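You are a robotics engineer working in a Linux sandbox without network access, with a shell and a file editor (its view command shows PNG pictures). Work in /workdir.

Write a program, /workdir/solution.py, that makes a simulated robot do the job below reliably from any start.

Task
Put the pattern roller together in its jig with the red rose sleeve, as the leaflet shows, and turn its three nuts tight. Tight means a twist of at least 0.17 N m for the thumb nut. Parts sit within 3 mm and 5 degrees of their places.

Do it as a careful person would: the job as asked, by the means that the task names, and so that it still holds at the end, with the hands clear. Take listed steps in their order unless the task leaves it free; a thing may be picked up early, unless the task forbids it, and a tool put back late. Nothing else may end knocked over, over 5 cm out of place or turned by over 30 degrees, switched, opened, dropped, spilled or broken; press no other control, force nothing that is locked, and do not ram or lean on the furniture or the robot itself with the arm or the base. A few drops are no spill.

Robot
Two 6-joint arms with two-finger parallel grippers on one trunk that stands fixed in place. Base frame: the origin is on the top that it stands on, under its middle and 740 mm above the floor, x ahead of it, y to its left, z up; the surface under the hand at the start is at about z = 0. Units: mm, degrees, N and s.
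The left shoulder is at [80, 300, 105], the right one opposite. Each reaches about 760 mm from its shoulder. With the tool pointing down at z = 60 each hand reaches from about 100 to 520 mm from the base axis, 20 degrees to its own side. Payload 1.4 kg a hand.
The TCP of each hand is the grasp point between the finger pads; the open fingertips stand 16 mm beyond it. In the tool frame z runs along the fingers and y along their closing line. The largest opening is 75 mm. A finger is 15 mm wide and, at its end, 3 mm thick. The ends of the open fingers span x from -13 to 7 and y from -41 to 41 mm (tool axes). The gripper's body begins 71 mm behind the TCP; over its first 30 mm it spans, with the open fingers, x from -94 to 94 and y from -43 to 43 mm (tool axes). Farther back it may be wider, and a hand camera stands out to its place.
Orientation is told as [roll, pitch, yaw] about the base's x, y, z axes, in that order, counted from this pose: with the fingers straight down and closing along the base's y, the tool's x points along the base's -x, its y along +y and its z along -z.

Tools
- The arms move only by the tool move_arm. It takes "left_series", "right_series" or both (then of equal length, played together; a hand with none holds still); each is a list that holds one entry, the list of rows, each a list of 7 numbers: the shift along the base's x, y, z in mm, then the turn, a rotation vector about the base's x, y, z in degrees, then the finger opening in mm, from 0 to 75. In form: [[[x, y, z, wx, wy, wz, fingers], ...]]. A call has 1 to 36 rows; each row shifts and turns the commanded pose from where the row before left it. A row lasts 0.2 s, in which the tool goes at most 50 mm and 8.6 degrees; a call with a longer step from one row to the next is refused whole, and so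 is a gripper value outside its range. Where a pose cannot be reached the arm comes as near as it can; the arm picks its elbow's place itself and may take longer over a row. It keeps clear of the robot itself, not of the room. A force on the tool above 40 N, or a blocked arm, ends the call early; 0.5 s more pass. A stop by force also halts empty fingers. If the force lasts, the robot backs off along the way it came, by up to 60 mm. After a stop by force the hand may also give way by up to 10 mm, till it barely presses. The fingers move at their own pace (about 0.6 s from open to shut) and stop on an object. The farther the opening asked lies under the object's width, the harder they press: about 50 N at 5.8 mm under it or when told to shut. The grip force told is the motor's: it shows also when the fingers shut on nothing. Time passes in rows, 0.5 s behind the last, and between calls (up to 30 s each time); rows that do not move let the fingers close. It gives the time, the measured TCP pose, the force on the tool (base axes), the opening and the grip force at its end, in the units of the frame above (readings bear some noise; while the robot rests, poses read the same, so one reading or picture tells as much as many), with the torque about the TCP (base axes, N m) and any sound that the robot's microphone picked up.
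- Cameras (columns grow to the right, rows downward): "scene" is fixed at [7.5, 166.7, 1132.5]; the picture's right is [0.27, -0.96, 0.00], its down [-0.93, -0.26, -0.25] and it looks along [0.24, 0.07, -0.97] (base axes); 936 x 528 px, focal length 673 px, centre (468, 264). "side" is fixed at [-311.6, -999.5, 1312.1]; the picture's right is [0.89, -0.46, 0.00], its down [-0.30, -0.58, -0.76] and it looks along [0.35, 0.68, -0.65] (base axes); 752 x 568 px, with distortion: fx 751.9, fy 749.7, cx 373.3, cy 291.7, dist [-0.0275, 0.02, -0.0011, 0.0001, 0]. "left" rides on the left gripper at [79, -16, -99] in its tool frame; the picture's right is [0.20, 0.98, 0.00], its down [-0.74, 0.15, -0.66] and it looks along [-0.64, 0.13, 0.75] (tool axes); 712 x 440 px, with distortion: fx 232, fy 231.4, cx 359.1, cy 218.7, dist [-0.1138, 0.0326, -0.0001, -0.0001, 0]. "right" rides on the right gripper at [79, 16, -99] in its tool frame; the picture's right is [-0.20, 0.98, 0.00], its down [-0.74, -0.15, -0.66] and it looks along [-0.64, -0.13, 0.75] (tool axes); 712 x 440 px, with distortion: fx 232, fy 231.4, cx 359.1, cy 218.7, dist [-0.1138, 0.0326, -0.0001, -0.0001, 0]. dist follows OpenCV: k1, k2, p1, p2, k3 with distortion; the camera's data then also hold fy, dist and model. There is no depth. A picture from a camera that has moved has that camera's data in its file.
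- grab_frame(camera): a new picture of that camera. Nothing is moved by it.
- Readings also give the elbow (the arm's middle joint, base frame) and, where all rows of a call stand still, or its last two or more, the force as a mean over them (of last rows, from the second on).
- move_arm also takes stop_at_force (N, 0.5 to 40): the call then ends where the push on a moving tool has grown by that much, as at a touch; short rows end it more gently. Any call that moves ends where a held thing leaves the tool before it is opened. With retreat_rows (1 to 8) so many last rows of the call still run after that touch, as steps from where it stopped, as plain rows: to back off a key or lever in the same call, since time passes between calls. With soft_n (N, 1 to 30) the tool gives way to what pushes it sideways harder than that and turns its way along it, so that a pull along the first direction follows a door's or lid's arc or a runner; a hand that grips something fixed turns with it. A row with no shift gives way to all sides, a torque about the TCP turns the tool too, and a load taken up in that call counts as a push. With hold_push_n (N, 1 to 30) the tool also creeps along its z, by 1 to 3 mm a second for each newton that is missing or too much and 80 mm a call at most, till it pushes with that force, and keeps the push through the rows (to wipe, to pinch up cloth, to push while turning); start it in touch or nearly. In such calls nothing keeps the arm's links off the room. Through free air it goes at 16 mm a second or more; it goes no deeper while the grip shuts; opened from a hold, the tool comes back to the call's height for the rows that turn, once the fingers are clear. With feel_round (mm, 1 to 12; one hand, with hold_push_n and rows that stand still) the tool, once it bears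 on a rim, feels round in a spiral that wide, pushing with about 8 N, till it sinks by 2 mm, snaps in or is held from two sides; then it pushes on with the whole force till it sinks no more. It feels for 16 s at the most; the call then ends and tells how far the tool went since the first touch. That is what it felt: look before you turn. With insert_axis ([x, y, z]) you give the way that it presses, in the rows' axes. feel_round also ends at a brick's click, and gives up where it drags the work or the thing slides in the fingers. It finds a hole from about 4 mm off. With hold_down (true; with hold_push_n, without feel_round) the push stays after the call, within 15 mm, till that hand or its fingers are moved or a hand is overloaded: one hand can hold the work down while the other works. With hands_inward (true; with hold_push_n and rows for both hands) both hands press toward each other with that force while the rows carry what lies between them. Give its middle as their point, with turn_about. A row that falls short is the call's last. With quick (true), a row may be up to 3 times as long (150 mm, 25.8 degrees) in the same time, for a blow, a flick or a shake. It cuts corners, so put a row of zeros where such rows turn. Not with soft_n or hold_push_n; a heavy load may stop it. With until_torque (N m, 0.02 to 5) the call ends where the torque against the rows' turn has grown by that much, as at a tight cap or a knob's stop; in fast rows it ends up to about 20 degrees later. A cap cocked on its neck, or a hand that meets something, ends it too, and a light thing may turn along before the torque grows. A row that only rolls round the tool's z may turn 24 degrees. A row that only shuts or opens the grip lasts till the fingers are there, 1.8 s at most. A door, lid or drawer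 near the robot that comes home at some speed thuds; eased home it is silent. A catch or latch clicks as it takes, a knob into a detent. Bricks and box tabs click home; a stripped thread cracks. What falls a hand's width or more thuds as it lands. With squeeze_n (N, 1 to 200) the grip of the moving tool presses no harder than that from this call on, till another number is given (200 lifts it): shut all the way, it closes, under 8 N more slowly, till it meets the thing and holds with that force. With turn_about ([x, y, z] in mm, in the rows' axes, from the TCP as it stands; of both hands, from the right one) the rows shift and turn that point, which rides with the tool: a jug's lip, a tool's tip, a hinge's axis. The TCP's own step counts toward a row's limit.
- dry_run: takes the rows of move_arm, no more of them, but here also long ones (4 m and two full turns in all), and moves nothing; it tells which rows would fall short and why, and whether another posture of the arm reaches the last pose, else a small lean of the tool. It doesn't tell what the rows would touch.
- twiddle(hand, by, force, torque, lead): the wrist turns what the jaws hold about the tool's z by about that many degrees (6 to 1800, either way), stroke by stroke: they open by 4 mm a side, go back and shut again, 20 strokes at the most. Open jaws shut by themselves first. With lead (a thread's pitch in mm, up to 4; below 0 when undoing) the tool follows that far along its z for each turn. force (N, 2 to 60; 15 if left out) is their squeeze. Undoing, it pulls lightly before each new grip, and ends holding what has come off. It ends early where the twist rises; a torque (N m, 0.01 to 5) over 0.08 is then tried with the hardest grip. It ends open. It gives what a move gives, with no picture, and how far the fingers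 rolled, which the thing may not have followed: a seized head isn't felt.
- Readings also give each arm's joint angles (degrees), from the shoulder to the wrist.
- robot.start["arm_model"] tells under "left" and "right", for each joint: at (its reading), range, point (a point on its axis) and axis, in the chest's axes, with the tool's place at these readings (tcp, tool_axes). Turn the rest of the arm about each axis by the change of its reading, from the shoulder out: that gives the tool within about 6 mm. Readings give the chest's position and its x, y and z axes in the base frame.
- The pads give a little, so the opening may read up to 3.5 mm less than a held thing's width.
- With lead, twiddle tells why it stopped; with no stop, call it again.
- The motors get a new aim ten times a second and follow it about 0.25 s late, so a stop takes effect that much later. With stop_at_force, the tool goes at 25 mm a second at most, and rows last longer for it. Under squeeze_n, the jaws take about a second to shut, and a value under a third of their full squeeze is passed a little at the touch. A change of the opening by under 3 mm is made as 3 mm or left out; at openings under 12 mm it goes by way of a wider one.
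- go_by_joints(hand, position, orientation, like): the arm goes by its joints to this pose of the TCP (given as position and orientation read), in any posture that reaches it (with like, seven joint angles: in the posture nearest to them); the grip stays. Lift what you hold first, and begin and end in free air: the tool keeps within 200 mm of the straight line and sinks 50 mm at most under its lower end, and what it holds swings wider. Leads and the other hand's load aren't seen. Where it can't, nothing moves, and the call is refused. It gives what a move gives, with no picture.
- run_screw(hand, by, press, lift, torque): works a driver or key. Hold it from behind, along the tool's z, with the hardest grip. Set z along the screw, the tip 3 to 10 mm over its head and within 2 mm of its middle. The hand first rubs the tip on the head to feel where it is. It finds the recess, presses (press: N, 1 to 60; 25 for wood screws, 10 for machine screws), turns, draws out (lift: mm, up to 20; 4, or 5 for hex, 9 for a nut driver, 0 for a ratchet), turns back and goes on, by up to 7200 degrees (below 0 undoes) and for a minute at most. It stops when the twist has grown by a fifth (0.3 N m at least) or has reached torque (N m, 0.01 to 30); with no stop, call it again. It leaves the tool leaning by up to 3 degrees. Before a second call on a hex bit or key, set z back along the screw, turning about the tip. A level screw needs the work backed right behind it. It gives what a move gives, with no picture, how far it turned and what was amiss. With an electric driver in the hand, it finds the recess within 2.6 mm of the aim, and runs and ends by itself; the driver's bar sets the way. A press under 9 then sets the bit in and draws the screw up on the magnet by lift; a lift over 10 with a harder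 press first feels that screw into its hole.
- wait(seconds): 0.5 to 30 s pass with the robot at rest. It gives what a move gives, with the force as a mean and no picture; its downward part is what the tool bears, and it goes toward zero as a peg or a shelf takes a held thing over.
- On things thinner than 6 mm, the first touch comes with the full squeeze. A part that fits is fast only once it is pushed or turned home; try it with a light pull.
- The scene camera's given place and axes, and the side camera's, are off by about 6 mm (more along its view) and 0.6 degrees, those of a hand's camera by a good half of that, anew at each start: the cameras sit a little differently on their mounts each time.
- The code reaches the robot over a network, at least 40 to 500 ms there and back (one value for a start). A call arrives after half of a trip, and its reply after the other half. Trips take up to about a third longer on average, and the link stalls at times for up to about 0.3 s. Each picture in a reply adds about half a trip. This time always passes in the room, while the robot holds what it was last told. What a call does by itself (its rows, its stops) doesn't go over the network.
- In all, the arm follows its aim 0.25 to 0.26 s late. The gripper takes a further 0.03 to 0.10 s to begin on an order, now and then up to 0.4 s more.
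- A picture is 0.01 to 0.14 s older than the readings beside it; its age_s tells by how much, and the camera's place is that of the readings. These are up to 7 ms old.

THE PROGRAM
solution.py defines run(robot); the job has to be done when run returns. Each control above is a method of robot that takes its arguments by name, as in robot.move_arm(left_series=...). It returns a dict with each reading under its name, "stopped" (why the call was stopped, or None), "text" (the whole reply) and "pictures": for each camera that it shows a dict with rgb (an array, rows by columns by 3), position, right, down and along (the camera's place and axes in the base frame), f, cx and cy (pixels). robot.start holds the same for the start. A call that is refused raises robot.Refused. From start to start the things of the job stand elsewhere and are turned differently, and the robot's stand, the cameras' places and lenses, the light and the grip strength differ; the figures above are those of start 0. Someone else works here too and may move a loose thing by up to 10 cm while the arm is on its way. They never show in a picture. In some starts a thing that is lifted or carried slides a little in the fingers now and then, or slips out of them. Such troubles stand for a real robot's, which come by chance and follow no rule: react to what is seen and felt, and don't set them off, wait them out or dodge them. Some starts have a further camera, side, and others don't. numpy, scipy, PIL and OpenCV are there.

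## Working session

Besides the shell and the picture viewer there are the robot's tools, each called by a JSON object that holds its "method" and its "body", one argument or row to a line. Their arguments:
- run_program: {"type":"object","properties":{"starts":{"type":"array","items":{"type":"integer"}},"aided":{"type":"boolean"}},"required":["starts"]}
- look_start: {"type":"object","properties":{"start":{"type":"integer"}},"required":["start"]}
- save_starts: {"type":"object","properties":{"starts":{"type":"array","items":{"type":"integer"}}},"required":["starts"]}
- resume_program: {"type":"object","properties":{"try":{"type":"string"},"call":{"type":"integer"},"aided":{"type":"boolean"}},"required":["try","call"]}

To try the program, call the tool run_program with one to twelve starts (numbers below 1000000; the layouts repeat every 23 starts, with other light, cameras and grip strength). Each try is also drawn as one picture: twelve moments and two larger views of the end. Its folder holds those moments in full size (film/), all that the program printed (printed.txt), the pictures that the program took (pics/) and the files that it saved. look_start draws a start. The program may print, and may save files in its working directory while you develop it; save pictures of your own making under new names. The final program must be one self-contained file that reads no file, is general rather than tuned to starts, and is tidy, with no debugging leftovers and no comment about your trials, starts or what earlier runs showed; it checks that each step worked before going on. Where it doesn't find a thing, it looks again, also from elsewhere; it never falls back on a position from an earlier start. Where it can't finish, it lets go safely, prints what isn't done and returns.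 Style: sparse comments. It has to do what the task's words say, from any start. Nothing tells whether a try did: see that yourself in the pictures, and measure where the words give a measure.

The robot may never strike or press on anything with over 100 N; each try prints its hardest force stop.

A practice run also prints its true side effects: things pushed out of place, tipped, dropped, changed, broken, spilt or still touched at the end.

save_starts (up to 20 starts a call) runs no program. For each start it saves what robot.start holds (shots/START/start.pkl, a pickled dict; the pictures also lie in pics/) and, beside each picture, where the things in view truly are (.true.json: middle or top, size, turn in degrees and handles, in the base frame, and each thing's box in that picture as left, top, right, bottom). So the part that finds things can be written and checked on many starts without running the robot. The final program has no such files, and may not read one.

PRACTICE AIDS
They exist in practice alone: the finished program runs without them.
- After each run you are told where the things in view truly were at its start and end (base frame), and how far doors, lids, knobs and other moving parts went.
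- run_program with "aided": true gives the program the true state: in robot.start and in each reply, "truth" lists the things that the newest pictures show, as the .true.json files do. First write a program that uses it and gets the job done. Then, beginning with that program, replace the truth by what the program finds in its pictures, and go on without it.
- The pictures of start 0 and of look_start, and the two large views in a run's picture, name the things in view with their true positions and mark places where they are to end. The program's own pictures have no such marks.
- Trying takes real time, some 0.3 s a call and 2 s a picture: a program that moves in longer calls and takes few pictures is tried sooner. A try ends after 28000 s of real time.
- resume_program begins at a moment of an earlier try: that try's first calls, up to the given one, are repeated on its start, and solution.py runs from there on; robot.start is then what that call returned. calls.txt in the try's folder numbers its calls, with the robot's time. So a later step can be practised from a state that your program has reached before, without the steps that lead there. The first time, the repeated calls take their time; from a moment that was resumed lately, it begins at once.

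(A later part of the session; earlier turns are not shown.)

```bash
cd /workdir; cat src/e_find.py src/f_arm.py src/f_scout.py
```

```text
# ---------------------------------------------------------------- finding things

CELL = 2.
WORK_AREA = (-330, 180), (-400, 390)


def grid(xs, ys, cell=CELL):
    X, Y = np.meshgrid(np.arange(*xs, cell), np.arange(*ys, cell))
    return np.stack([X, Y, 0 * X], -1)


def peaks(score, count):
    tops = np.argwhere(score == cv2.dilate(score, np.ones((11, 11), np.uint8)))
    return [tuple(cell) for cell in tops[np.argsort(-score[tuple(tops.T)])[:count]]]


def outside(kind, angle):
    """A square of cells that tell how far they lie outside a part that is stretched out at this angle."""
    length = 2 * PLATE_SIZE[1] if kind is PLATE else kind.height
    half = (length / 2 + 18) // CELL * CELL
    along, across, _ = (grid((-half, half + 1), (-half, half + 1)) @ rot("z", angle)).transpose(2, 0, 1)
    radii, heights = np.transpose(kind.profile or [(kind.width / 2, 0)])
    return np.maximum(np.abs(along) - length / 2, np.abs(across) - np.interp(along + length / 2, heights, radii))


def rim_match(edges, beyond, blur):
    """How well edges, given as doubled angles, follow a shape's rim if it is laid on each cell."""
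    down, across = np.gradient(beyond)
    rim = np.exp(-.5 * (beyond / blur) ** 2)
    kernel = rim / rim.sum() * np.exp(2j * np.arctan2(down, across))
    return cv2.filter2D(edges.real, -1, kernel.real) + cv2.filter2D(edges.imag, -1, kernel.imag)


def locate_camera(view, span):
    """Puts the view's camera where the jig says it is."""
    aim_at_jig(view, span)
    for reaches in ((8, 5, 3, 2, 2), (4, 3, 2, 2)):
        found = fit([view], jig_outline, nudge, [8, 8, 8, 3, 3, 3], reaches)
        view.camera = inverse(found.pose) @ view.camera
    return found


def find_jig(view):
    """Where the jig stands in the frame that the view's camera is told in, if the view shows it."""
    points, given = grid((100, 560), (-50, 700)) + BED * UP, view.camera
    pixels = view.project(points)
    colours = sample(view.image, pixels)
    green = np.clip((colours[..., 1] - colours[..., 0]) / (colours.mean(-1) + 20), 0, .2) * view.shows(pixels)
    beyond = outside(PLATE, 90)
    inner, outer = beyond < 0, (beyond > 2) & (beyond < 14)
    share, place = .65, None
    for cell in peaks(cv2.filter2D(green, -1, inner / inner.sum() - outer / outer.sum()), 4):
        view.camera = shift(*BED * UP - points[cell]) @ given
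        found = locate_camera(view, 6)
        say(' jig', points[cell], found.count, round(found.share, 2), given[:3, 3] - view.camera[:3, 3])  #D
        if found.share > share and found.count > 200:
            share, place = found.share, (given[:3, 3] - view.camera[:3, 3]) * [1, 1, 0]
    return place


def hue(logs):
    return logs[..., [0, 2]] - logs[..., 1:2]


def refit(thing, view, hidden, reach=6.):
    """Fits a part that rests on something anew, near where it is thought to be."""
    outline, T = outline_of(thing.kind), thing.pose
    offsets = sorted(product(np.arange(-reach, reach + .1, 1.5), repeat=2), key=norm)
    T = likeliest(view, outline, [shift(x, y) @ T for x, y in offsets], hidden)
    middle = apply(T, [0, 0, thing.kind.height / 2])
    swivel = 4 if thing.kind is PLATE or thing.lying else .01
    return fit([view], outline, lambda x: shift(*x[:3]) @ about(middle, UP * x[3]) @ T,
               [3, 3, 1, swivel], (4, 3, 2, 2), [hidden])


class Survey:
    """Finds loose parts in views from many sides, by laying the pictures onto level planes."""

    def __init__(self, views, known):
        self.views, self.things = views, list(known)
        self.points, self.planes = grid(*WORK_AREA), {}

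    def plane(self, height):
        """Mean colour (as logarithms) and mean edge direction (as a doubled angle) at this height."""
        if height not in self.planes:
            points, colour, edges, total = self.points + height * UP, 0, 0, 1e-3
            for view in self.views:
                weight = cv2.erode(view.quality(points).astype(np.float32), None)
                logs = np.log(sample(view.image, view.project(points)) + 10)
                tensor = ((cv2.Sobel(logs, -1, 1, 0) + 1j * cv2.Sobel(logs, -1, 0, 1)) ** 2).sum(-1)
                edges += weight * tensor / (np.abs(tensor) + .5)
                colour += weight[..., None] * logs
                total += weight
            colour = colour / total[..., None]
            colour[total < .1] = np.median(colour[total > .1], 0)
            self.planes[height] = colour, edges / (total + .3)
        return self.planes[height]

    def standing(self, kind, floor=0.):
        """A standing part shows as two circles at the height of its top."""
        edges, radii = self.plane(floor + kind.height)[1], norm(grid((-30, 31), (-30, 31)))
        score = sum(rim_match(edges, radii - radius, 1.3) for radius in (kind.profile[-1][0], kind.bore)) / 2
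        return [(Thing(kind, shift(*self.points[cell] + floor * UP)), score[cell]) for cell in peaks(score, 8)]

    def stretched(self, kind, T, count):
        """A part that lies with its length along x at pose T shows by its outline and colour."""
        colour, edges = self.plane(round(T[2, 3] + 7 if kind is PLATE else kind.width / 2))
        angles = np.arange(0, 180 if kind.reversible or kind is PLATE else 360, 5)
        unlike = np.clip(norm((hue(colour) - kind.hue) * [1, .55]) - .1, 0, .3).astype(np.float32)
        scores = []
        for beyond in (outside(kind, angle) for angle in angles):
            inner = (beyond < -2) / (beyond < -2).sum()
            scores.append(rim_match(edges, beyond, 1.8) - 1.5 * cv2.filter2D(unlike, -1, inner))
        return [Thing(kind, pose(rot("z", angles[np.argmax([score[cell] for score in scores])]), self.points[cell]) @ T)
                for cell in peaks(np.max(scores, 0), count)]

    def plausible(self, thing):
        """Has it the right colour, and room to be there?"""
        taken = [other.points for other in self.things if other.points[:, 2].min() < thing.points[:, 2].max()]
        inner = thing.middle + .6 * (thing.points - thing.middle)
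        if any(norm(inner[:, None, :2] - points[:, :2]).min() < 6 for points in taken):
            return False
        if distances(packed(FURNITURE), thing.middle[None])[0] < 3:
            return False
        colours = [sample(view.image, pixels[view.shows(pixels)]) for view in self.nearest(thing, 6)
                   for pixels in [view.project(inner)] if view.shows(pixels).any()]
        if not colours:
            return False
        off = (np.median(hue(np.log(np.vstack(colours) + 10)), 0) - thing.kind.hue) * [1, .55]
        say('   hue', thing.kind.name, thing.middle, off.round(2).tolist())  #D
        return norm(off) < {CORE: .16, HANDLE: .19, NUT: .4}.get(thing.kind, .3)

    def nearest(self, thing, count):
        views = [view for view in self.views if view.quality(thing.middle) > .05]
        return sorted(views, key=lambda view: -view.quality(thing.middle))[:count]

    def rated(self, thing):
        """The part as fitted in the best views of it, and how much of its outline they show."""
        fits = [refit(thing, view, view.mask(thing, self.things), 3) for view in self.nearest(thing, 5)]
        fits = sorted(fits, key=lambda found: -found.share * min(found.count, 50))[:max(2, len(fits) - 2)]
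        say('   rated', thing.kind.name, thing.middle, round(lean(thing.pose)), np.array([f.share for f in fits]), [f.count for f in fits])  #D
        return Thing(thing.kind, fits[0].pose), np.mean([found.share for found in fits])

    def likeliest(self, things):
        rated = [self.rated(thing) for thing in things if self.plausible(thing)]
        thing, share = max(rated, key=lambda pair: pair[1], default=(None, 0))
        return thing if thing and share > (.7 if thing.kind is NUT else .55) else None

    def find_plate(self):
        plate = self.likeliest(thing for height in (REST_HEIGHT, 0)
                               for thing in self.stretched(PLATE, pose(rot("z", 90), height * UP), 3))
        if plate:
            holes = apply(plate.pose, [[0, RODS[1], PLATE.height], [0, -RODS[1], PLATE.height]])
            light = sum(np.log(sample(view.image, pixels)[:, 1] + 10) * view.shows(pixels).all()
                        for view in self.nearest(plate, 6) for pixels in [view.project(holes)])
            say('   holes', light)  #D
            plate.pose = plate.pose @ spin(180 * (light[0] > light[1]))
        return plate

    def find_standing(self, kind):
        if kind is PLATE:
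            return self.find_plate()
        things = (thing for thing, score in self.standing(kind) if score > .38 and self.plausible(thing))
        if kind is NUT:
            things = (self.likeliest([thing, Thing(NUT, thing.pose @ resting(NUT, 180))]) for thing in things)
        return next(filter(None, things), None)

    def find_fallen(self, kind):
        guesses = [] if kind is PLATE else self.stretched(kind, resting(kind, 90), 8)
        if kind is NUT:
            guesses += [Thing(NUT, thing.pose @ resting(NUT, tip)) for floor in (0, BED - 1.6)
                        for thing, score in self.standing(NUT, floor) if score > .25 for tip in (0, 180)]
        return self.likeliest(guesses)

    def find(self, kinds):
        """Adds one thing for each of the kinds; gives back the kinds that it didn't find."""
        for search in (self.find_standing, self.find_fallen):
            missing = []
            for kind in kinds:
                thing = search(kind)
                self.things += [thing] if thing else []
                missing += [] if thing else [kind]
            kinds = missing
        return kinds

# ---------------------------------------------------------------- moving the arm

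def read_pose(reply):
    R = Rotation.from_euler("xyz", reply["left_orientation"], degrees=True).as_matrix()
    return pose(R @ DOWN, reply["left_position"])


class Arm:
    """The left arm, moved by true poses."""

    def __init__(self, robot, model):
        self.robot, self.model = robot, model
        self.reply, self.reading = robot.start, read_pose(robot.start)
        self.opening = 75.
        self.camera_offset = (robot.start["pictures"]["left"]["position"] - (self.reading @ MOUNT)[:3, 3]) if "left" in robot.start["pictures"] else 0

    @property
    def q(self):
        return solve_chain(self.reading)

    @property
    def pose(self):
        return self.model.tool(self.q)

    @property
    def width(self):
        return self.reply["left_grip_width"]

    def take(self, reply):
        self.reply, self.reading = reply, read_pose(reply)
        return reply["stopped"]

    def play(self, steps, **options):
        """Runs the steps; tells why they were stopped, if they were."""
        rows = [[*map(float, x), float(self.opening)] for x in steps]
        for k in range(0, len(rows), 36):
            if self.take(self.robot.move_arm(left_series=[rows[k:k + 36]], **options)):
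                break
        return self.reply["stopped"]

    def steps(self, curve, pace, turn=7.):
        """Cuts a curve of joint vectors, given over 0 to 1, into rows."""
        count = 1
        for _ in range(20):
            joints = [curve(k) for k in np.linspace(0, 1, count + 1)]
            if min(map(leeway, joints[1:])) < 0:
                raise Trouble("a pose is out of the arm's reach")
            poses = [chain(q)[0] for q in joints]
            rows = np.array([step(a, b) for a, b in zip(poses, poses[1:])])
            excess = max(norm(rows[:, :3]).max() / pace, norm(rows[:, 3:]).max() / turn)
            if excess <= 1:
                return list(rows)
            count = min(max(count + 1, int(count * excess)), 400)
        raise Trouble("the arm would have to jump")

    def glide(self, goal, pace=15., **options):
        """Goes in a straight line."""
        start, whole = self.pose, step(self.pose, goal)
        return self.play(self.steps(lambda k: self.model.joints(stepped(start, k * whole)), pace), **options)

    def settle(self, goal, within=.3):
        """Takes out what the soft joints leave of a move."""
        for _ in range(4):
            miss = step(self.pose, goal)
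            if norm(miss[:3]) < within and norm(miss[3:]) < within:
                break
            self.glide(goal)

    def swing(self, route):
        """Goes through some joint vectors."""
        rows = []
        for a, b in zip([self.q, *route], route):
            rows += self.steps(lambda k: a + k * (b - a), 24.) + [np.zeros(6)]
        if self.play(rows):
            raise Trouble("the arm was stopped on its way")

    def travel(self, space, goal):
        self.swing(space.route(self.q, goal))

    def fingers(self, opening, **options):
        self.opening = opening
        self.play([np.zeros(6)] * 2, **options)

    def look(self):
        picture = self.robot.grab_frame(camera="left")["pictures"]["left"]
        self.reading = shift(*-self.camera_offset) @ given_pose(picture) @ inverse(MOUNT)
        T = self.pose
        view = View(picture, T @ self.model.mount)
        body = np.array(list(product((-94, 8), (-60, 60), (-62, -95))))
        fingers = [finger(round(self.width), side) for side in (1, -1)]
        view.hidden = view.cover([apply(T, points) for points in [body, *fingers]], 5)
        return view


# ---------------------------------------------------------------- looking round

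class Scout:
    """Finds the jig, learns the arm's errors from it, and surveys the table."""

    def __init__(self, robot):
        self.model = ArmModel(np.eye(4))
        self.arm = Arm(robot, self.model)
        self.things = []
        self.lens, self.lookouts = None, []

    def orient(self):
        arm, model = self.arm, self.model
        x, y, z = arm.pose[:3, 3]
        arm.glide(tool_pose([x, y, max(z, 150)], bearing(-arm.pose[:, 0]), 6))
        arm.glide(tool_pose([x, y, 235], bearing([x, y] - SHOULDER[:2]), 27))
        for heading, reach in ((5, 200), (-20, 200), (30, 200), (5, 260), (45, 230)):
            arm.swing([model.joints(tool_pose(SHOULDER + rot("z", heading) @ [reach, 0, 125], heading, 18))])
            self.lens = arm.look()
            place = find_jig(self.lens)
            if place is not None:
                model.given_frame = shift(*-place)
                model.set(model.x)
                return
        raise Trouble("can't find the jig")

    def find_lookouts(self):
        """Postures high over all the parts, from which the hand's camera looks at the table."""
        above, chance = Space(self.model, [], 75, floor=TIPS), np.random.default_rng(1)
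        postures = chance.uniform([-95, -25, 60, 62, 60, -112], [80, 30, 115, 86, 120, 112], (5000, 6))
        self.lookouts = np.array([q for q in postures if above.clearance(q) > 25])

    def sees(self, q, points):
        self.lens.camera = self.model.tool(q) @ self.model.mount
        return self.lens.quality(points)

    def tour(self, postures, span=0):
        """Takes a picture from each posture; with a span, each one also teaches the arm's model."""
        views, postures = [], list(postures)
        while postures:
            q = postures.pop(int(norm((np.array(postures) - self.arm.q) * SWAY).argmin()))
            self.arm.travel(Space(self.model, [], 75, floor=TIPS), q)
            views.append(self.arm.look())
            if span:
                found = locate_camera(views[-1], span if len(self.model.sightings) < 3 else 3)
                say('cal', found.count, round(found.share, 2), step(np.eye(4), self.arm.pose @ self.model.mount @ inverse(views[-1].camera)))  #D
                if found.share > .6 and found.count > 150:
                    self.model.learn(self.arm.q, views[-1].camera, found.information)
                else:
                    views.pop()
        return views

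    def calibrate(self):
        self.find_lookouts()
        marks = np.array([*product((-50, 50), (-115, 115), [BED]), *product([0], RODS, [TIPS])])
        postures = np.array([q for q in self.lookouts if self.sees(q, marks).min() > .05])
        if len(postures) < 10:
            raise Trouble("can't get the jig into view")
        views, chosen = [], [norm((postures - self.arm.q) * SWAY).argmin()]
        for count in (9, 4, 4):
            for _ in range(count):
                chosen.append(norm((postures[:, None] - postures[chosen]) * SWAY).min(1).argmax())
            views += self.tour(postures[chosen[-count - (not views):]], 8)
            if len(views) >= 8:
                say('views', len(self.lookouts), len(postures), self.model.x)  #D
                return views
        raise Trouble("can't make out the jig")

    def look_round(self, points, views=(), most=7):
        """Adds views till each of the points is well seen from several sides."""
        seen = np.zeros(len(points)) + sum(view.quality(points) for view in views)
        postures, chosen = self.lookouts[np.random.default_rng(len(views)).permutation(len(self.lookouts))[:700]], []
        quality = np.array([self.sees(q, points) for q in postures])
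        for _ in range(most):
            gains = (np.exp(-seen) - np.exp(-seen - quality)).mean(1)
            if gains.max() < .012 and len(chosen) + len(views) >= 4:
                break
            chosen.append(postures[gains.argmax()])
            seen += quality[gains.argmax()]
            quality[norm((postures - chosen[-1]) * SWAY) < 30] = 0
        say('round', len(chosen), np.percentile(seen, [0, 2, 10, 50]))  #D
        return [*views, *self.tour(chosen)]
```

```bash
cd /workdir; cat src/g_hand.py src/h_job.py; cat dev/proxy.py dev/x2.py dev/x3.py dev/mk.sh dev/y0.py dev/y1.py
```

```text
# ---------------------------------------------------------------- taking and setting parts

@dataclass
class Grip:
    """The tool's pose on a part, but for a turn about the part's axis, and what speaks against it."""
    pose: np.ndarray
    cost: float = 0.
    final: bool = True


def grips(kind):
    """The arm lifts a tall part over the rods only with the fingers tilted outward."""
    if kind is PLATE:
        return [Grip(tool_pose([0, y, z], 90 * side, tilt), tilt / 4 + z / 4)
                for y in (-15, -20, -25) for z, tilt in ((6, 0), (10, 0), (8, 8)) for side in (1, -1)]
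    if kind is NUT:
        return ([Grip(tool_pose([0, 0, 19], 0, tilt), tilt / 3) for tilt in (0, 6, 12)]
                + [Grip(tool_pose([0, 0, 20], 0, tilt), 8 + abs(tilt) / 10, False) for tilt in (-15, -30, -42, 25)])
    depths = (38, 22) if kind is HANDLE else (14, 6)
    return ([Grip(tool_pose([0, 0, kind.height - depth], 0, tilt), (tilt - 20) / 8 + k)
             for k, depth in enumerate(depths) for tilt in (20, 26, 32, 38)]
            + [Grip(tool_pose([0, 0, kind.height - depths[0]], 0, tilt), 8, False) for tilt in (8, 0, -15, -30)])


def turns(kind, pitch=10):
    return [np.eye(4)] if kind is PLATE else [spin(angle) for angle in range(0, 360, pitch)]


def raised(T, height):
    return shift(z=height) @ T


class Handler:
    """Picks parts up, keeps track of how they lie in the fingers, and lets them go."""

    def __init__(self, arm):
        self.arm, self.model = arm, arm.model
        self.things = []
        self.held, self.hold = None, None

    def others(self):
        return [thing for thing in self.things if thing is not self.held]

    def space(self, opening=None, without=None):
        """With no opening given: for the hand as it is, with its load."""
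        solids = [s for thing in self.others() if thing is not without for s in thing.solids()]
        load = apply(self.hold, surface(self.held.kind)) if self.held and opening is None else None
        return Space(self.model, solids, opening or self.arm.width, load)

    def go(self, T):
        self.arm.travel(self.space(), self.model.joints(T))
        self.arm.settle(T, .8)

    def best(self, space, paths, enough=8., least=2.):
        """The path of tool poses that is roomiest and least twisted, with its cost."""
        ends = [(self.model.joints(path[0]), path) for path in paths]
        choice = np.inf, None
        for twist, path in sorted(((abs(q[5]) / 80 + abs(q[4] - 90) / 40, path) for q, path in ends if leeway(q) > 1),
                                  key=lambda pair: pair[0]):
            needed = max(least, enough + twist - choice[0])
            if needed >= enough:
                break
            room = space.along(path, needed)
            if room > needed:
                choice = twist + max(enough - room, 0), path
        return choice

    def ways_to_take(self, thing, grip):
        top = apply(thing.pose, surface(thing.kind))[:, 2].max()
        poses = [thing.pose @ turn @ grip.pose for turn in turns(thing.kind)]
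        return [[T, raised(T, rise / 2), raised(T, rise)] for T in poses for rise in [top - T[2, 3] + 42]]

    def ways_to_seat(self, kind, grip, seat, clear, drop=0.):
        """Tool poses at the release, on the way down, and with the part's foot at the clear height."""
        poses = [seat @ turn @ grip for turn in turns(kind, 5)]
        return [[raised(T, z) for z in (drop, clear - seat[2, 3], (clear - seat[2, 3]) / 2)] for T in poses]

    def plan(self, thing, seat):
        kind, plans = thing.kind, []
        putting = self.space(kind.width + 6, thing)
        for grip in sorted(grips(kind), key=lambda grip: grip.cost):
            if plans and grip.cost >= min(plan[0] for plan in plans) - 1:
                break
            cost = grip.cost
            if grip.final:
                cost += self.best(putting, self.ways_to_seat(kind, grip.pose, seat, TIPS + 7), 6)[0]
            for spare in (16, 9) if cost < np.inf else ():
                taking, path = self.best(self.space(kind.width + spare), self.ways_to_take(thing, grip), spare / 2 - .5)
                plans.append((cost + taking + (16 - spare) / 2, grip, kind.width + spare, path))
        cost, grip, opening, path = min(plans, key=lambda plan: plan[0], default=(np.inf, None, None, None))
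        if cost == np.inf:
            raise Trouble(f"no way to grip the {kind.name}")
        return grip, opening, path

    def masks(self, view, thing):
        """What hides a thing in a view: the hand, and all that is nearer."""
        eye = view.camera[:3, 3]
        return view.cover([apply(other.pose, surface(other.kind)) for other in self.things
                           if other is not thing and other.middle[2] > thing.pose[2, 3]
                           and norm(other.middle - eye) < norm(thing.middle - eye)])

    def check(self, thing, view):
        """Fits a thing anew near where it is thought to be."""
        outline, hidden, T = outline_of(thing.kind), self.masks(view, thing), thing.pose
        offsets = sorted(product(np.arange(-6, 6.1, 1.5), repeat=2), key=norm)
        T = likeliest(view, outline, [shift(x, y) @ T for x, y in offsets], hidden)
        swivel = 2 if thing.kind is PLATE else .01
        found = fit([view], outline, lambda x: stepped(T, np.r_[x[:3], 0, 0, x[3]]), [3, 3, 1, swivel],
                    (4, 3, 2, 2), [hidden])
        say('  check', thing.kind.name, found.count, round(found.share, 2), step(thing.pose, found.pose))  #D
        if found.share < .45 or found.count < 20:
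            return False
        thing.pose = found.pose
        return True

    def take(self, thing, seat):
        arm = self.arm
        grip, opening, path = self.plan(thing, seat)
        say('take', thing.kind.name, thing.pose[:3, 3], 'grip', grip.pose[:3, 3], round(180 - lean(grip.pose)), opening, self.model.joints(path[0]))  #D
        rise, turn = path[-1][2, 3] - path[0][2, 3], inverse(thing.pose) @ path[0]
        arm.fingers(opening)
        self.go(path[-1])
        if not self.check(thing, arm.look()):
            raise Trouble(f"the {thing.kind.name} is not where it was")
        arm.settle(raised(thing.pose @ turn, rise), .8)
        if arm.glide(thing.pose @ turn, 8, stop_at_force=12):
            raise Trouble(f"the hand met something by the {thing.kind.name}")
        arm.settle(thing.pose @ turn, .5)
        arm.fingers(0, squeeze_n=thing.kind.squeeze)
        status(' shut', arm)  #D
        self.held, self.hold = thing, inverse(arm.pose) @ thing.pose
        arm.glide(raised(arm.pose, rise), 8)
        self.weigh_up(arm.look())
        return grip

    def weigh_up(self, view):
        """Measures how the part lies in the fingers."""
        arm, kind = self.arm, self.held.kind
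        if arm.width < kind.width - 12:
            raise Trouble(f"the {kind.name} is not in the fingers")
        tool, outline = arm.pose, outline_of(kind)
        found = fit([view], outline, lambda x: tool @ nudge(x) @ self.hold,
                    [2, 1.5, 2, 1, 2, 1], (6, 4, 3, 2, 2))
        say('  hold', found.count, round(found.share, 2), step(self.hold, inverse(tool) @ found.pose), 'mid', apply(found.pose, [0, 0, kind.height / 2]), 'lean', round(lean(found.pose), 1), self.true(kind))  #D
        if found.share < .4:
            raise Trouble(f"can't make out the {kind.name} in the fingers")
        self.held.pose, self.hold = found.pose, inverse(tool) @ found.pose

    def let_go(self, rise):
        arm, thing = self.arm, self.held
        arm.fingers(min(thing.kind.width + 7, 75))
        self.held = None
        arm.glide(raised(arm.pose, rise), 8)


# ---------------------------------------------------------------- the assembly

class Job(Handler):

    def sight(self, spot):
        """Looks at the frame; gives the pose that corrects the arm's model for work at this spot."""
        view = self.arm.look()
        if self.held:
            self.weigh_up(view)
        plated = any(thing.mounted and thing.kind is PLATE for thing in self.things)
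        hidden = view.cover([apply(thing.pose, surface(thing.kind)) for thing in self.things
                             if not plated or thing.pose[2, 3] > SHOULDERS + 4])
        found = fit([view], lambda eye: jig_outline(eye, plated), lambda x: shift(*spot) @ nudge(x) @ shift(*-spot),
                    [1, 1, .6, .25, .25, .5], (5, 3, 2, 2), [hidden])
        say('  frame', found.count, round(found.share, 2), step(shift(*spot), found.pose @ shift(*spot)))  #D
        if found.share < .5:
            return np.eye(4)
        return shift(*apply(found.pose, spot) - spot) @ shift(*spot) @ spin(bearing(found.pose[:, 0])) @ shift(*-spot)

    def aim(self, seat, height):
        """The tool's pose that holds the part upright over its seat, foot at this height, turned as it is."""
        foot = shift(seat[0, 3], seat[1, 3], height)
        if self.held.kind is PLATE:
            return pose(seat[:3, :3], foot[:3, 3]) @ inverse(self.hold)
        T = foot @ inverse(self.hold)
        return foot @ spin(wrap(self.heading - bearing(T[:, 1]))) @ inverse(self.hold)

    def present(self, seat):
        """Brings the part over its seat."""
        kind = self.held.kind
        path = self.best(self.space(kind.width + 6), self.ways_to_seat(kind, inverse(self.hold), seat, TIPS + 7), 6, 1)[1]
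        if path is None:
            raise Trouble(f"the {kind.name} can't be set as it is held")
        self.heading = bearing(path[1][:, 1])
        say(' present', self.model.joints(path[1]), round(self.space(kind.width + 6).along(path), 1))  #D
        self.go(path[1])

    def line_up(self, seat, height):
        for _ in range(3):
            placed = self.sight(np.r_[seat[:2, 3], TIPS]) @ seat
            goal = self.aim(placed, height)
            miss = step(self.arm.pose, goal)
            self.arm.settle(goal)
            if norm(miss[:3]) < 2 and norm(miss[3:]) < 1:
                break
        return placed

    def lower(self, seat, height):
        stop = self.arm.glide(self.aim(seat, height), 3, stop_at_force=7)
        foot = self.arm.pose @ self.hold
        status(f' lower {height} {foot[:3, 3] - [*seat[:2, 3], 0]} {lean(foot):.1f}', self.arm)  #D
        return foot[2, 3] - height if stop else 0.
import pickle, time, os
np.set_printoptions(precision=1, suppress=True, linewidth=200)
LOG = []
T0 = time.time()
def say(*a):
    with open('out.txt', 'a') as f: print(*a, file=f)
class Proxy:
    def __init__(s, robot):
        s.r = robot; s.start = robot.start; s.Refused = robot.Refused; s.n = 0; s.truth = robot.start.get('truth'); s.tag = ''
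        LOG.append(dict(robot.start, call='start', n=0))
    def __getattr__(s, name):
        def call(**kw):
            o = getattr(s.r, name)(**kw); s.n += 1
            LOG.append(dict(o, call=name, kw=kw, n=s.n, tag=s.tag, real=time.time() - T0))
            if 'truth' in o: s.truth = o['truth']
            return o
        return call
def save(**state):
    pickle.dump(LOG, open('log.pkl', 'wb')); pickle.dump(state, open('state.pkl', 'wb'))
def extra(o): return [l for l in o['text'].split('\n') if not l.startswith(('left joints', 'left_', 'right_', 'chest', 'time'))]
def status(tag, arm):
    o = arm.reply
    say(tag, '#', arm.robot.n, 't', o['time'], 'real', round(time.time() - T0), 'p', arm.pose[:3, 3], 'F', o['left_wrist_force'], 'M', o['left_moment'], 'w', o['left_grip_width'], o['left_finger_force'], o['stopped'] or '', extra(o) or '')

import signal, threading, faulthandler
class Overtime(BaseException): pass
def watchdog(seconds):
    def ring(*a): raise Overtime()
    try:
        signal.signal(signal.SIGALRM, ring); signal.alarm(seconds)
    except Exception as e: say('no alarm', e)
    t = threading.Timer(seconds + 40, lambda: os._exit(3)); t.daemon = True; t.start()
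KINDS = {k.name: k for k in (CORE, SLEEVE, SPARE, FOAM, HANDLE, NUT, PLATE)}
_look = Arm.look
def look(a):
    v = _look(a); LOG[-1].update(camera=v.camera, tool=a.pose, width=a.width, tag='look'); return v
Arm.look = look
def true(s, kind):
    r = [(np.array(t['centre']) - s.jig, t['yaw'], t['tilt']) for t in s.arm.robot.truth or [] if t['name'] == kind.name]
    return sorted(r, key=lambda t: -t[0][2])[:2 if kind is NUT else 1]
Handler.true = true
SEATS = [(CORE, shift(0, 67, BED)), (SLEEVE, shift(0, 67, BED + FLANGE)), (FOAM, shift(0, 16, BED)), (HANDLE, shift(0, -67, BED)), (PLATE, shift(z=SHOULDERS))]
def setup(robot, state=None):
    x = X(robot, state); j = Job(x.arm); j.things = x.things; j.jig = x.jig
    if not state: x.calibrate()
    return x, j
def put(j, kind, seat):
    arm = j.arm; t = [t for t in j.things if t.kind is kind and not t.mounted][0]
    j.take(t, seat); j.present(seat); placed = j.line_up(seat, TIPS + 4)
    levels = {SLEEVE: (121, 110), PLATE: (133,), NUT: (133,)}.get(kind, (123, 112)) + (() if kind is NUT else (seat[2, 3] - .5,))
    for z in levels:
        if j.lower(placed, z) > 2:
            arm.look(); say(' blocked', j.true(kind))
            if kind is NUT: return t
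            arm.play([np.zeros(6)] * 3, hold_push_n=8, feel_round=3, insert_axis=[0, 0, -1]); status(' feel', arm)
            if j.lower(placed, z) > 2: raise Trouble('stuck')
        if 115 < z < 130 and z > seat[2, 3] + 2: arm.settle(j.aim(placed, z)); j.weigh_up(arm.look()); say(' true', j.true(kind), j.true(Kind('roller frame', 0, 0)))
    if kind is NUT: return t
    t.pose, t.mounted = seat, True
    j.let_go(25 if kind is PLATE else 60); arm.look(); say('placed', kind.name, j.true(kind), j.true(Kind('roller frame', 0, 0)), '#', arm.robot.n)
def run(robot):
    watchdog(620); x = None
    try:
        x, j = setup(robot); arm = j.arm
        for kind, seat in SEATS: put(j, kind, seat)
        x.save(); say('call', arm.robot.n)
        t = put(j, NUT, shift(0, 16, PLATE_TOP))
        for k in range(2):
            o = arm.robot.twiddle(hand='left', by=720, lead=1, torque=.2); arm.take(o); status('twiddle', arm); arm.look(); say(j.true(NUT))
    except BaseException:
        import traceback; say(traceback.format_exc()[-300:])
    if x: x.save()
def stud_outline(eye):
    foot = np.zeros(3)
    return np.vstack(flanks(foot, ((3, PLATE_TOP + 2), (3, TIPS - 1.5)), eye, gap=1.) + [ring(138.5 * UP, 3.06, bearing(-eye) + np.linspace(-70, 70, 9), sort=METAL)])
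def within_reach(j, T, pivot):
    axis = np.cross(unit((pivot - j.model.shoulder) * [1, 1, 0]), UP)
    for angle in np.arange(0, 25, .5):
        swung = shift(*pivot) @ nudge(np.r_[0, 0, 0, angle * axis]) @ shift(*-pivot) @ T
        q = j.model.joints(swung)
        if q is not None and q[3] < HIGHEST[3] - 1: break
    return swung
def run(robot):
    watchdog(420); x = None
    try:
        x, j = setup(robot, '/workdir/dev/s4.pkl'); arm = j.arm; arm.opening = 43; arm.camera_offset = np.array([-0.49,-1.8,0.6]); arm.reading = read_pose(robot.start)
        j.things = [t for t in j.things if t.kind is not NUT] + [Thing(NUT, shift(*p)) for p in ((-29, -133), (-122, -173), (124, 10))]
        seat = shift(0, 16, PLATE_TOP); t = j.things[-3]
        j.take(t, seat)
        j.heading = bearing(seat[:3, 3] - j.model.shoulder) + 90
        hov = lambda h: within_reach(j, j.aim(seat, TIPS + h), np.array([0, 16, TIPS + h])); j.go(hov(25))
        for h in (25, 18):
            arm.settle(hov(h)); v = arm.look(); j.weigh_up(v)
            hidden = v.cover([apply(t.pose, surface(NUT))], 1)
            for y in (67, -67, 16):
                T = likeliest(v, stud_outline, [shift(a, y + b) for a, b in sorted(product(np.arange(-4, 4.1, .8), repeat=2), key=norm)], hidden)
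                f = fit([v], stud_outline, lambda x: shift(*x) @ T, [1.5, 1.5], (3, 2, 2), [hidden]); say('stud', h, f.pose[:2, 3], f.count, f.share)
            if h == 25: placed = f.pose
        arm.settle(j.aim(placed, TIPS + 3)); j.weigh_up(arm.look())
        for dx, dy in [(0, 0)] + [(1.3 * cos(a), 1.3 * sin(a)) for a in range(0, 360, 60)]:
            P = shift(dx, dy) @ placed; arm.settle(j.aim(P, TIPS + 2))
            stop = arm.glide(j.aim(P, 130), 2, stop_at_force=5); foot = arm.pose @ j.hold; status(f'lower {foot[:3, 3]}', arm)
            if foot[2, 3] < 136.5: break
        else: raise Trouble('no entry')
        j.weigh_up(arm.look())
        centre = (arm.pose @ j.hold)[:2, 3]; off = j.hold[:2, 3]; say('centre', centre, off)
        T = lambda h, z: tool_pose([*centre, z], h, 0) @ shift(*-off)
        hs = [h for h in range(-180, 180, 2) if leeway(j.model.joints(T(h, 148))) > 3]
        z = arm.pose[2, 3]; top, low = hs[-1], hs[0]
        def turn(a, b, z0, z1, deg=8.3, **kw):
            return arm.play(arm.steps(lambda k: j.model.joints(T(a + k * (b - a), z0 + k * (z1 - z0))), 20, deg), **kw)
        head = lambda: wrap(bearing(arm.pose[:, 1]) - 90)
        for n in range(14):
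            stop = n and turn(head(), low, z, z - (top - low) / 360, until_torque=.12); status('stroke', arm)
            arm.look(); tr = j.true(NUT)[0]; say('   ', round(head()), arm.reply['left_moment'], tr, j.true(Kind('roller frame', 0, 0)))
            if tr[0][2] < 100: raise Trouble('dropped')
            if stop and tr[0][2] < 135.5: break
            arm.fingers(44); z0 = arm.pose[2, 3]; z = 148; turn(head(), top, z0, z, 16, quick=True); status('  back', arm); arm.settle(T(top, z), .6); arm.fingers(0, squeeze_n=12); status('  shut', arm)
        say('call', arm.robot.n)
        for sq in (12, 25, 200):
            arm.fingers(44); turn(head(), 40, z, z); arm.settle(T(40, z), .6); arm.fingers(0, squeeze_n=sq); status('  shut', arm)
            for k in range(7):
                turn(40 - 3 * k, 37 - 3 * k, z, z); m = arm.reply['left_moment']; arm.look(); say(round(head(), 1), m, j.true(NUT)[0], [e for e in extra(arm.reply) if 'heard' in e])
    except BaseException:
        import traceback; say(traceback.format_exc()[-500:])
    if x: x.save()
cd /workdir; cat src/*.py dev/proxy.py "$@" > solution.py; python3 -c "import ast;ast.parse(open('/workdir/solution.py').read())"
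_look = Arm.look
def look(a):
    v = _look(a); LOG[-1].update(camera=v.camera, tool=a.pose, width=a.width, tag='look', q=a.q); return v
Arm.look = look
def run(robot):
    watchdog(400); robot = Proxy(robot); views = []; s = Scout(robot)
    try:
        s.orient(); say('t', s.arm.reply['time'], time.time() - T0, time.process_time()); views = s.calibrate(); say('t', s.arm.reply['time'], time.time() - T0, time.process_time())
        pts = grid(*WORK_AREA, 35).reshape(-1, 3); pts = pts[(norm((pts - s.model.shoulder)[:, :2]) > 75) & (norm(pts - s.model.frame[:3, 3]) > 110)]
        views = s.look_round(pts, views); say('t', s.arm.reply['time'], time.time() - T0, time.process_time())
    except BaseException:
        import traceback; say(traceback.format_exc()[-600:])
    pickle.dump(dict(views=[(v.image.astype('uint8'), v.camera, v.hidden) for v in views], frame=s.model.frame, given=s.model.given_frame, x=s.model.x, pic={k: v for k, v in robot.start['pictures']['left'].items() if k != 'rgb'}), open('views.pkl', 'wb'))
```

```bash
cd /workdir; cat dev/x0.py dev/p1.py dev/fake.py dev/L.py dev/o.sh dev/truth.py dev/d2.py; ls runs; ls shots | head -50; nproc
```

```text
KINDS = {k.name: k for k in (CORE, SLEEVE, SPARE, FOAM, HANDLE, NUT, PLATE)}
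class X:
    def __init__(s, robot, state=None):
        s.robot = robot = Proxy(robot)
        if state:
            st = pickle.load(open(state, 'rb')); s.jig = st['jig']; s.model = ArmModel(shift(*-s.jig)); s.model.set(st['x']); s.model.sightings = st['sightings']
            s.things = [Thing(KINDS[n], T, m) for n, T, m in st['things']]; s.arm = Arm(robot, s.model); s.arm.opening = st['opening']; s.st = st
            return
        s.jig = np.array([t for t in robot.start['truth'] if t['name'] == 'roller frame'][0]['centre'][:2] + [0.])
        s.model = ArmModel(shift(*-s.jig))
        s.arm = Arm(robot, s.model)
        s.things = [s.thing(t) for t in robot.start['truth'] if t['name'] in KINDS]
    def thing(s, t):
        k = KINDS[t['name']]; c = np.array(t['centre']) - s.jig
        return Thing(k, pose(rot('z', t['yaw'] + 90 if k is PLATE else 0), [c[0], c[1], 14 if k is PLATE else 0]))
    def true(s, name):
        return [(np.array(t['centre']) - s.jig, t['yaw'], t['tilt']) for t in s.robot.truth if t['name'] == name]
    def get(s, kind): return [t for t in s.things if t.kind is kind and not t.mounted][0]
    def space(s, opening, without=(), load=None):
        return Space(s.model, [x for t in s.things if t not in without for x in t.solids()], opening, load)
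    def save(s, **kw):
        save(jig=s.jig, x=s.model.x, sightings=s.model.sightings, things=[(t.kind.name, t.pose, t.mounted) for t in s.things], opening=s.arm.opening, **kw)
    def look(s, tag=''):
        s.robot.tag = tag; v = s.arm.look(); LOG[-1]['camera'] = v.camera; LOG[-1]['tool'] = s.arm.pose; LOG[-1]['width'] = s.arm.width; s.robot.tag = ''
        return v
    def calibrate(s):
        arm, model = s.arm, s.model
        T = arm.pose; p = T[:3, 3]; out = bearing(p - model.shoulder)
        arm.glide(tool_pose([*p[:2], 150], bearing(-T[:3, 0]), 6)); arm.glide(tool_pose([*p[:2], 235], out, 27))
        above = Space(model, [], 75, floor=TIPS)
        pic = s.robot.start['pictures']['left']; lens = View(pic, np.eye(4))
        marks = np.array([(x, y, 15) for x in (-50, 50) for y in (-115, 115)] + [(0, y, TIPS) for y in RODS], float)
        chance, Q = np.random.default_rng(1), []
        ahead = -bearing(apply(inverse(model.frame), [0, 0, 0]) - SHOULDER)
        for _ in range(15000):
            q = chance.uniform([ahead - 55, -25, 60, 66, 60, -112], [ahead + 55, 30, 110, 86, 120, 112])
            lens.camera = model.tool(q) @ model.mount
            px = lens.project(marks)
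            if norm(lens.camera[:3, 3]) < 380 and (lens.shows(px) & ((px[:, 1] < 215) | (abs(px[:, 0] - 355) > 190))).all() and above.clearance(q) > 25: Q.append(q)
        Q = np.array(Q); W = np.array([1.5, 1, 1, 1, 1, .4]); pick = [norm((Q - arm.q) * W).argmin()]
        say('views', len(Q))
        for _ in range(9): pick.append(norm((Q[:, None] - Q[pick]) * W).min(1).argmax())
        Q = list(Q[pick])
        while Q:
            q = Q.pop(int(norm((np.array(Q) - arm.q) * W).argmin()))
            arm.travel(above, q); v = s.look('cal')
            aim_at_jig(v, 8 if len(model.sightings) < 3 else 3)
            f = fit([v], jig_outline, nudge, [8, 8, 8, 3, 3, 3]); v.camera = inverse(f.pose) @ v.camera
            f = fit([v], jig_outline, nudge, [8, 8, 8, 3, 3, 3], (4, 3, 2, 2)); v.camera = inverse(f.pose) @ v.camera
            say('cal', q, f.count, round(f.share, 2), step(np.eye(4), arm.pose @ model.mount @ inverse(v.camera)), round(time.time() - T0))
            if f.share > .6: model.learn(v.q, v.camera, f.information)
        say('x', model.x)
    def plan(s, thing, goal, tilts, heights, hover):
        k = thing.kind; w = k.width + 16; best = (-99,)
        pick = s.space(w); put = s.space(k.width + 8, [thing])
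        for tilt in tilts:
            for h in heights:
                rise = max(k.height - h + 30, 40)
                a = max((min(pick.along([T, shift(z=rise) @ T]), 7) - abs(wrap(az - bearing(thing.pose[:3, 3] - s.model.shoulder))) / 100, az) for az in range(-180, 180, 10) for T in [thing.pose @ tool_pose([0, 0, h], az, tilt)])
                b = max((min(put.along([T, shift(z=hover) @ T]), 7) - abs(az) / 100, az) for az in range(-180, 180, 5) for T in [goal @ tool_pose([0, 0, h], az, tilt)])
                say('plan', tilt, h, a, b)
                if min(a[0], b[0]) > best[0] + .5: best = (min(a[0], b[0]), tilt, h, a[1], b[1], rise)
        return best
    def pick(s, thing, tilt, h, az, rise):
        arm = s.arm; w = thing.kind.width + 16; T = thing.pose @ tool_pose([0, 0, h], az, tilt)
        arm.fingers(w); arm.travel(s.space(w), s.model.joints(shift(z=rise) @ T)); arm.settle(shift(z=rise) @ T)
        s.look('pre ' + thing.kind.name); say(' true', s.true(thing.kind.name), thing.pose[:3, 3])
        arm.glide(T, 10); arm.settle(T); status('down', arm); s.look('at ' + thing.kind.name)
        arm.fingers(0); status('shut', arm); s.look('shut ' + thing.kind.name); say(' true', s.true(thing.kind.name))
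        held = inverse(arm.pose) @ thing.pose
        arm.glide(shift(z=rise) @ T, 10); status('up', arm); s.look('held ' + thing.kind.name); say(' true', s.true(thing.kind.name), apply(arm.pose @ held, [0, 0, thing.kind.height / 2]))
        return held
import sys,types,time; sys.path.insert(0,'/workdir/dev')
m=types.ModuleType('solution'); sys.modules['solution']=m; exec(compile(open('/workdir/solution.py').read(),'solution.py','exec'),m.__dict__); globals().update(m.__dict__)
from fake import Fake
for n in range(23):
    x=X(Fake(n)); j=Job(x.arm); j.things=x.things; out=[]; t0=time.time()
    for kind,seat in SEATS+[(NUT,shift(0,y,PLATE_TOP)) for y in RODS]:
        try:
            t=[t for t in j.things if t.kind is kind and not t.mounted][0]
            g,w,path=j.plan(t,seat); r=j.space(w).along(path)
            c,p=j.best(j.space(kind.width+6,t),j.ways_to_seat(kind,g.pose,seat,TIPS+7),6)
            out.append(f"{kind.name.split()[1][:2]} t{round(np.degrees(np.arcsin(g.pose[0,2] if kind is not PLATE else abs(g.pose[1,2]))))}h{g.pose[2,3]:.0f}w{w-kind.width} {r:.0f}/"+(f"{j.space(kind.width+6,t).along(p):.0f}" if p and g.final else '-'))
        except Exception as e: out.append('!!'+str(e)[-14:])
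        t.pose,t.mounted=seat,True
    print(n,' | '.join(out),round(time.time()-t0))
"""Kinematic stand-in for the robot (no pictures worth anything), to catch bugs and endless loops offline."""
import pickle, sys, json, numpy as np, faulthandler
sys.path.insert(0, '/workdir/dev')
from truth import truth
from scipy.spatial.transform import Rotation as R
class Fake:
    class Refused(Exception): pass
    def __init__(s, n):
        s.start = pickle.load(open(f'/workdir/shots/{n}/start.pkl', 'rb')); s.start['truth'] = s.truth = truth(n); s.start['text'] = ''; s.start.setdefault('stopped', None)
        s.p = np.array(s.start['left_position']); s.R = R.from_euler('xyz', s.start['left_orientation'], degrees=True); s.w = 75; s.t = 0
        pic = s.start['pictures']['left']; s.m = {k: s.R.inv().apply(pic[k] - (s.p if k == 'position' else 0)) for k in ('position', 'right', 'down', 'along')}
    def move_arm(s, left_series, **kw):
        assert 1 <= len(left_series[0]) <= 36
        for r in left_series[0]:
            assert np.linalg.norm(r[:3]) <= 50 and np.linalg.norm(r[3:6]) <= 8.6
            s.p = s.p + r[:3]; s.R = R.from_rotvec(r[3:6], degrees=True) * s.R; s.w = max(r[6], 30); s.t += .2
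        return dict(s.start, left_position=s.p, left_orientation=s.R.as_euler('xyz', degrees=True), left_grip_width=s.w, time=s.t, pictures={})
    def grab_frame(s, camera):
        pic = dict(s.start['pictures'][camera])
        if camera == 'left': pic.update({k: s.R.apply(v) + (s.p if k == 'position' else 0) for k, v in s.m.items()})
        return dict(pictures={camera: pic}, truth=s.truth)
if __name__ == '__main__':
    faulthandler.dump_traceback_later(int(sys.argv[2]), exit=True)
    g = {'__name__': 'solution'}; import types; m = types.ModuleType('solution'); sys.modules['solution'] = m
    exec(compile(open('/workdir/solution.py').read(), 'solution.py', 'exec'), m.__dict__); m.run(Fake(int(sys.argv[1])))
import sys, pickle, glob, types
sys.path.insert(0,'/workdir/dev')
for _f in sorted(glob.glob('/workdir/src/[a-f]_*.py')): exec(compile(open(_f).read(), _f, 'exec'))
from mont import mont
np.set_printoptions(precision=2, suppress=True, linewidth=200)
KINDS = {k.name: k for k in (CORE, SLEEVE, SPARE, FOAM, HANDLE, NUT, PLATE)}
def load(run):
    d=glob.glob(f'/workdir/runs/{run}*')[0]
    return pickle.load(open(d+'/log.pkl','rb')), pickle.load(open(d+'/state.pkl','rb'))
def view(o):
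    v=View(o['pictures']['left'], o['camera']); T=o['tool']; v.tool=T
    body = np.array(list(product((-94, 8), (-60, 60), (-62, -95))))
    v.hidden=v.cover([apply(T,p) for p in [body]+[finger(round(o['width']),s) for s in (1,-1)]],5); return v
def crop(v, centre, half, size=400, pts=(), gain=1.1):
    c=np.round(v.project(np.array(centre,float))).astype(int); k=size/(2*half)
    im=cv2.copyMakeBorder(np.clip(v.image[...,::-1]*gain,0,255).astype('uint8'),600,600,600,600,0)
    c=np.clip(c,-300,1000)
    im=cv2.resize(im[c[1]+600-half:c[1]+600+half,c[0]+600-half:c[0]+600+half],(size,size),interpolation=cv2.INTER_CUBIC)
    for u in pts: cv2.circle(im,tuple((((u-c+half+.5)*k-.5)*4).astype(int)),4,(255,0,255),-1,cv2.LINE_AA,2)
    return im
from truth import truth
def survey(d):
    S=pickle.load(open(d+'/views.pkl','rb')); V=[]
    for im,cam,hid in S['views']:
        v=View(dict(S['pic'],rgb=im),cam); v.hidden=hid; V.append(v)
    T=truth(int(d.split('start')[1])%23); jig=np.array([t for t in T if t['name']=='roller frame'][0]['centre'][:2]+[0])
    things=[(KINDS[t['name']],np.array(t['centre'])-jig,t['yaw'],t['tilt']) for t in T if t['name'] in KINDS and t['name']!='ribbed sleeve']+[(SPARE,np.array([70,270,48.]),0,0)]
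    return V,things,S
grep -v '^cal\|^views' /workdir/runs/$1/out.txt | sed 's/array//g; s/  */ /g; s/ real [0-9]*//; s/ M \[[^]]*\]//; s/\[(\[ 0., 0., 74.\]), -90.0, 0)\]//; s/\[(((\?\[ 0., 0., 74.\]), -90.0, 0)\]//; s/\[.head pan[^]]*\].\]//' | cut -c1-${2:-170}
import json,glob,pickle
def truth(s):
    out=[]
    for f in glob.glob(f'/workdir/shots/{s}/pics/*.true.json'):
        for t in json.load(open(f))['things']:
            if not any(o['name']==t['name'] and o['centre']==t['centre'] for o in out): out.append(t)
    return out
if __name__=='__main__':
  for s in range(23):
    st=pickle.load(open(f'/workdir/shots/{s}/start.pkl','rb'))
    print(s,list(st['pictures']),st['pictures']['scene']['position'],st['left_position'],st['right_position'], st['chest position'])
    for t in sorted(truth(s),key=lambda t:t['name']):
        if any(k in t['name'] for k in('beading','corner','door')): continue
        print('   ',t['name'],t['centre'],t['size'],t['yaw'])
exec(open('/workdir/dev/L.py').read())
import time
log=[]; say=lambda *a: log.append(' '.join(map(str,a)))
for d in sorted(glob.glob('/workdir/runs/017*')):
  V0,things,S=survey(d)
  for V in (V0,V0[10:]+V0[3:9:3]):
    t0=time.time(); log.clear(); s=Survey(V,[]); miss=s.find(KIT); out=[]
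    for t in s.things:
        k,c,yaw,tilt=min((x for x in things if x[0] is t.kind),key=lambda x:norm(x[1]-t.middle)); e=norm(c-t.middle)
        out.append(f'{e:.0f}'+(f'({wrap(bearing(t.pose[:,0])-yaw-90):.0f})' if k is PLATE else f'[{lean(t.pose):.0f}]' if lean(t.pose)>1 else ''))
    print(d[-7:],len(V),' '.join(out),[k.name for k in miss],round(time.time()-t0,1),[l[9:] for l in log if 'holes' in l])
    if len(sys.argv)>1 and d.endswith('start'+sys.argv[1]): print('\n'.join(log))
003_start2
004_start0
005_start0
005_start13
005_start7
006_start14
007_start12
008_start14
008_start21
009_start4
010_start3
011_start4
012_start18
012_start4
012_start9
013_start4
013_start9
014_start4
015_start4
016_start4
017_start0
017_start1
017_start10
017_start13
017_start16
017_start17
017_start2
017_start20
017_start22
017_start5
017_start6
017_start7
0
1
10
11
12
13
14
15
16
17
18
19
2
20
21
22
3
4
5
6
7
8
9
2
```

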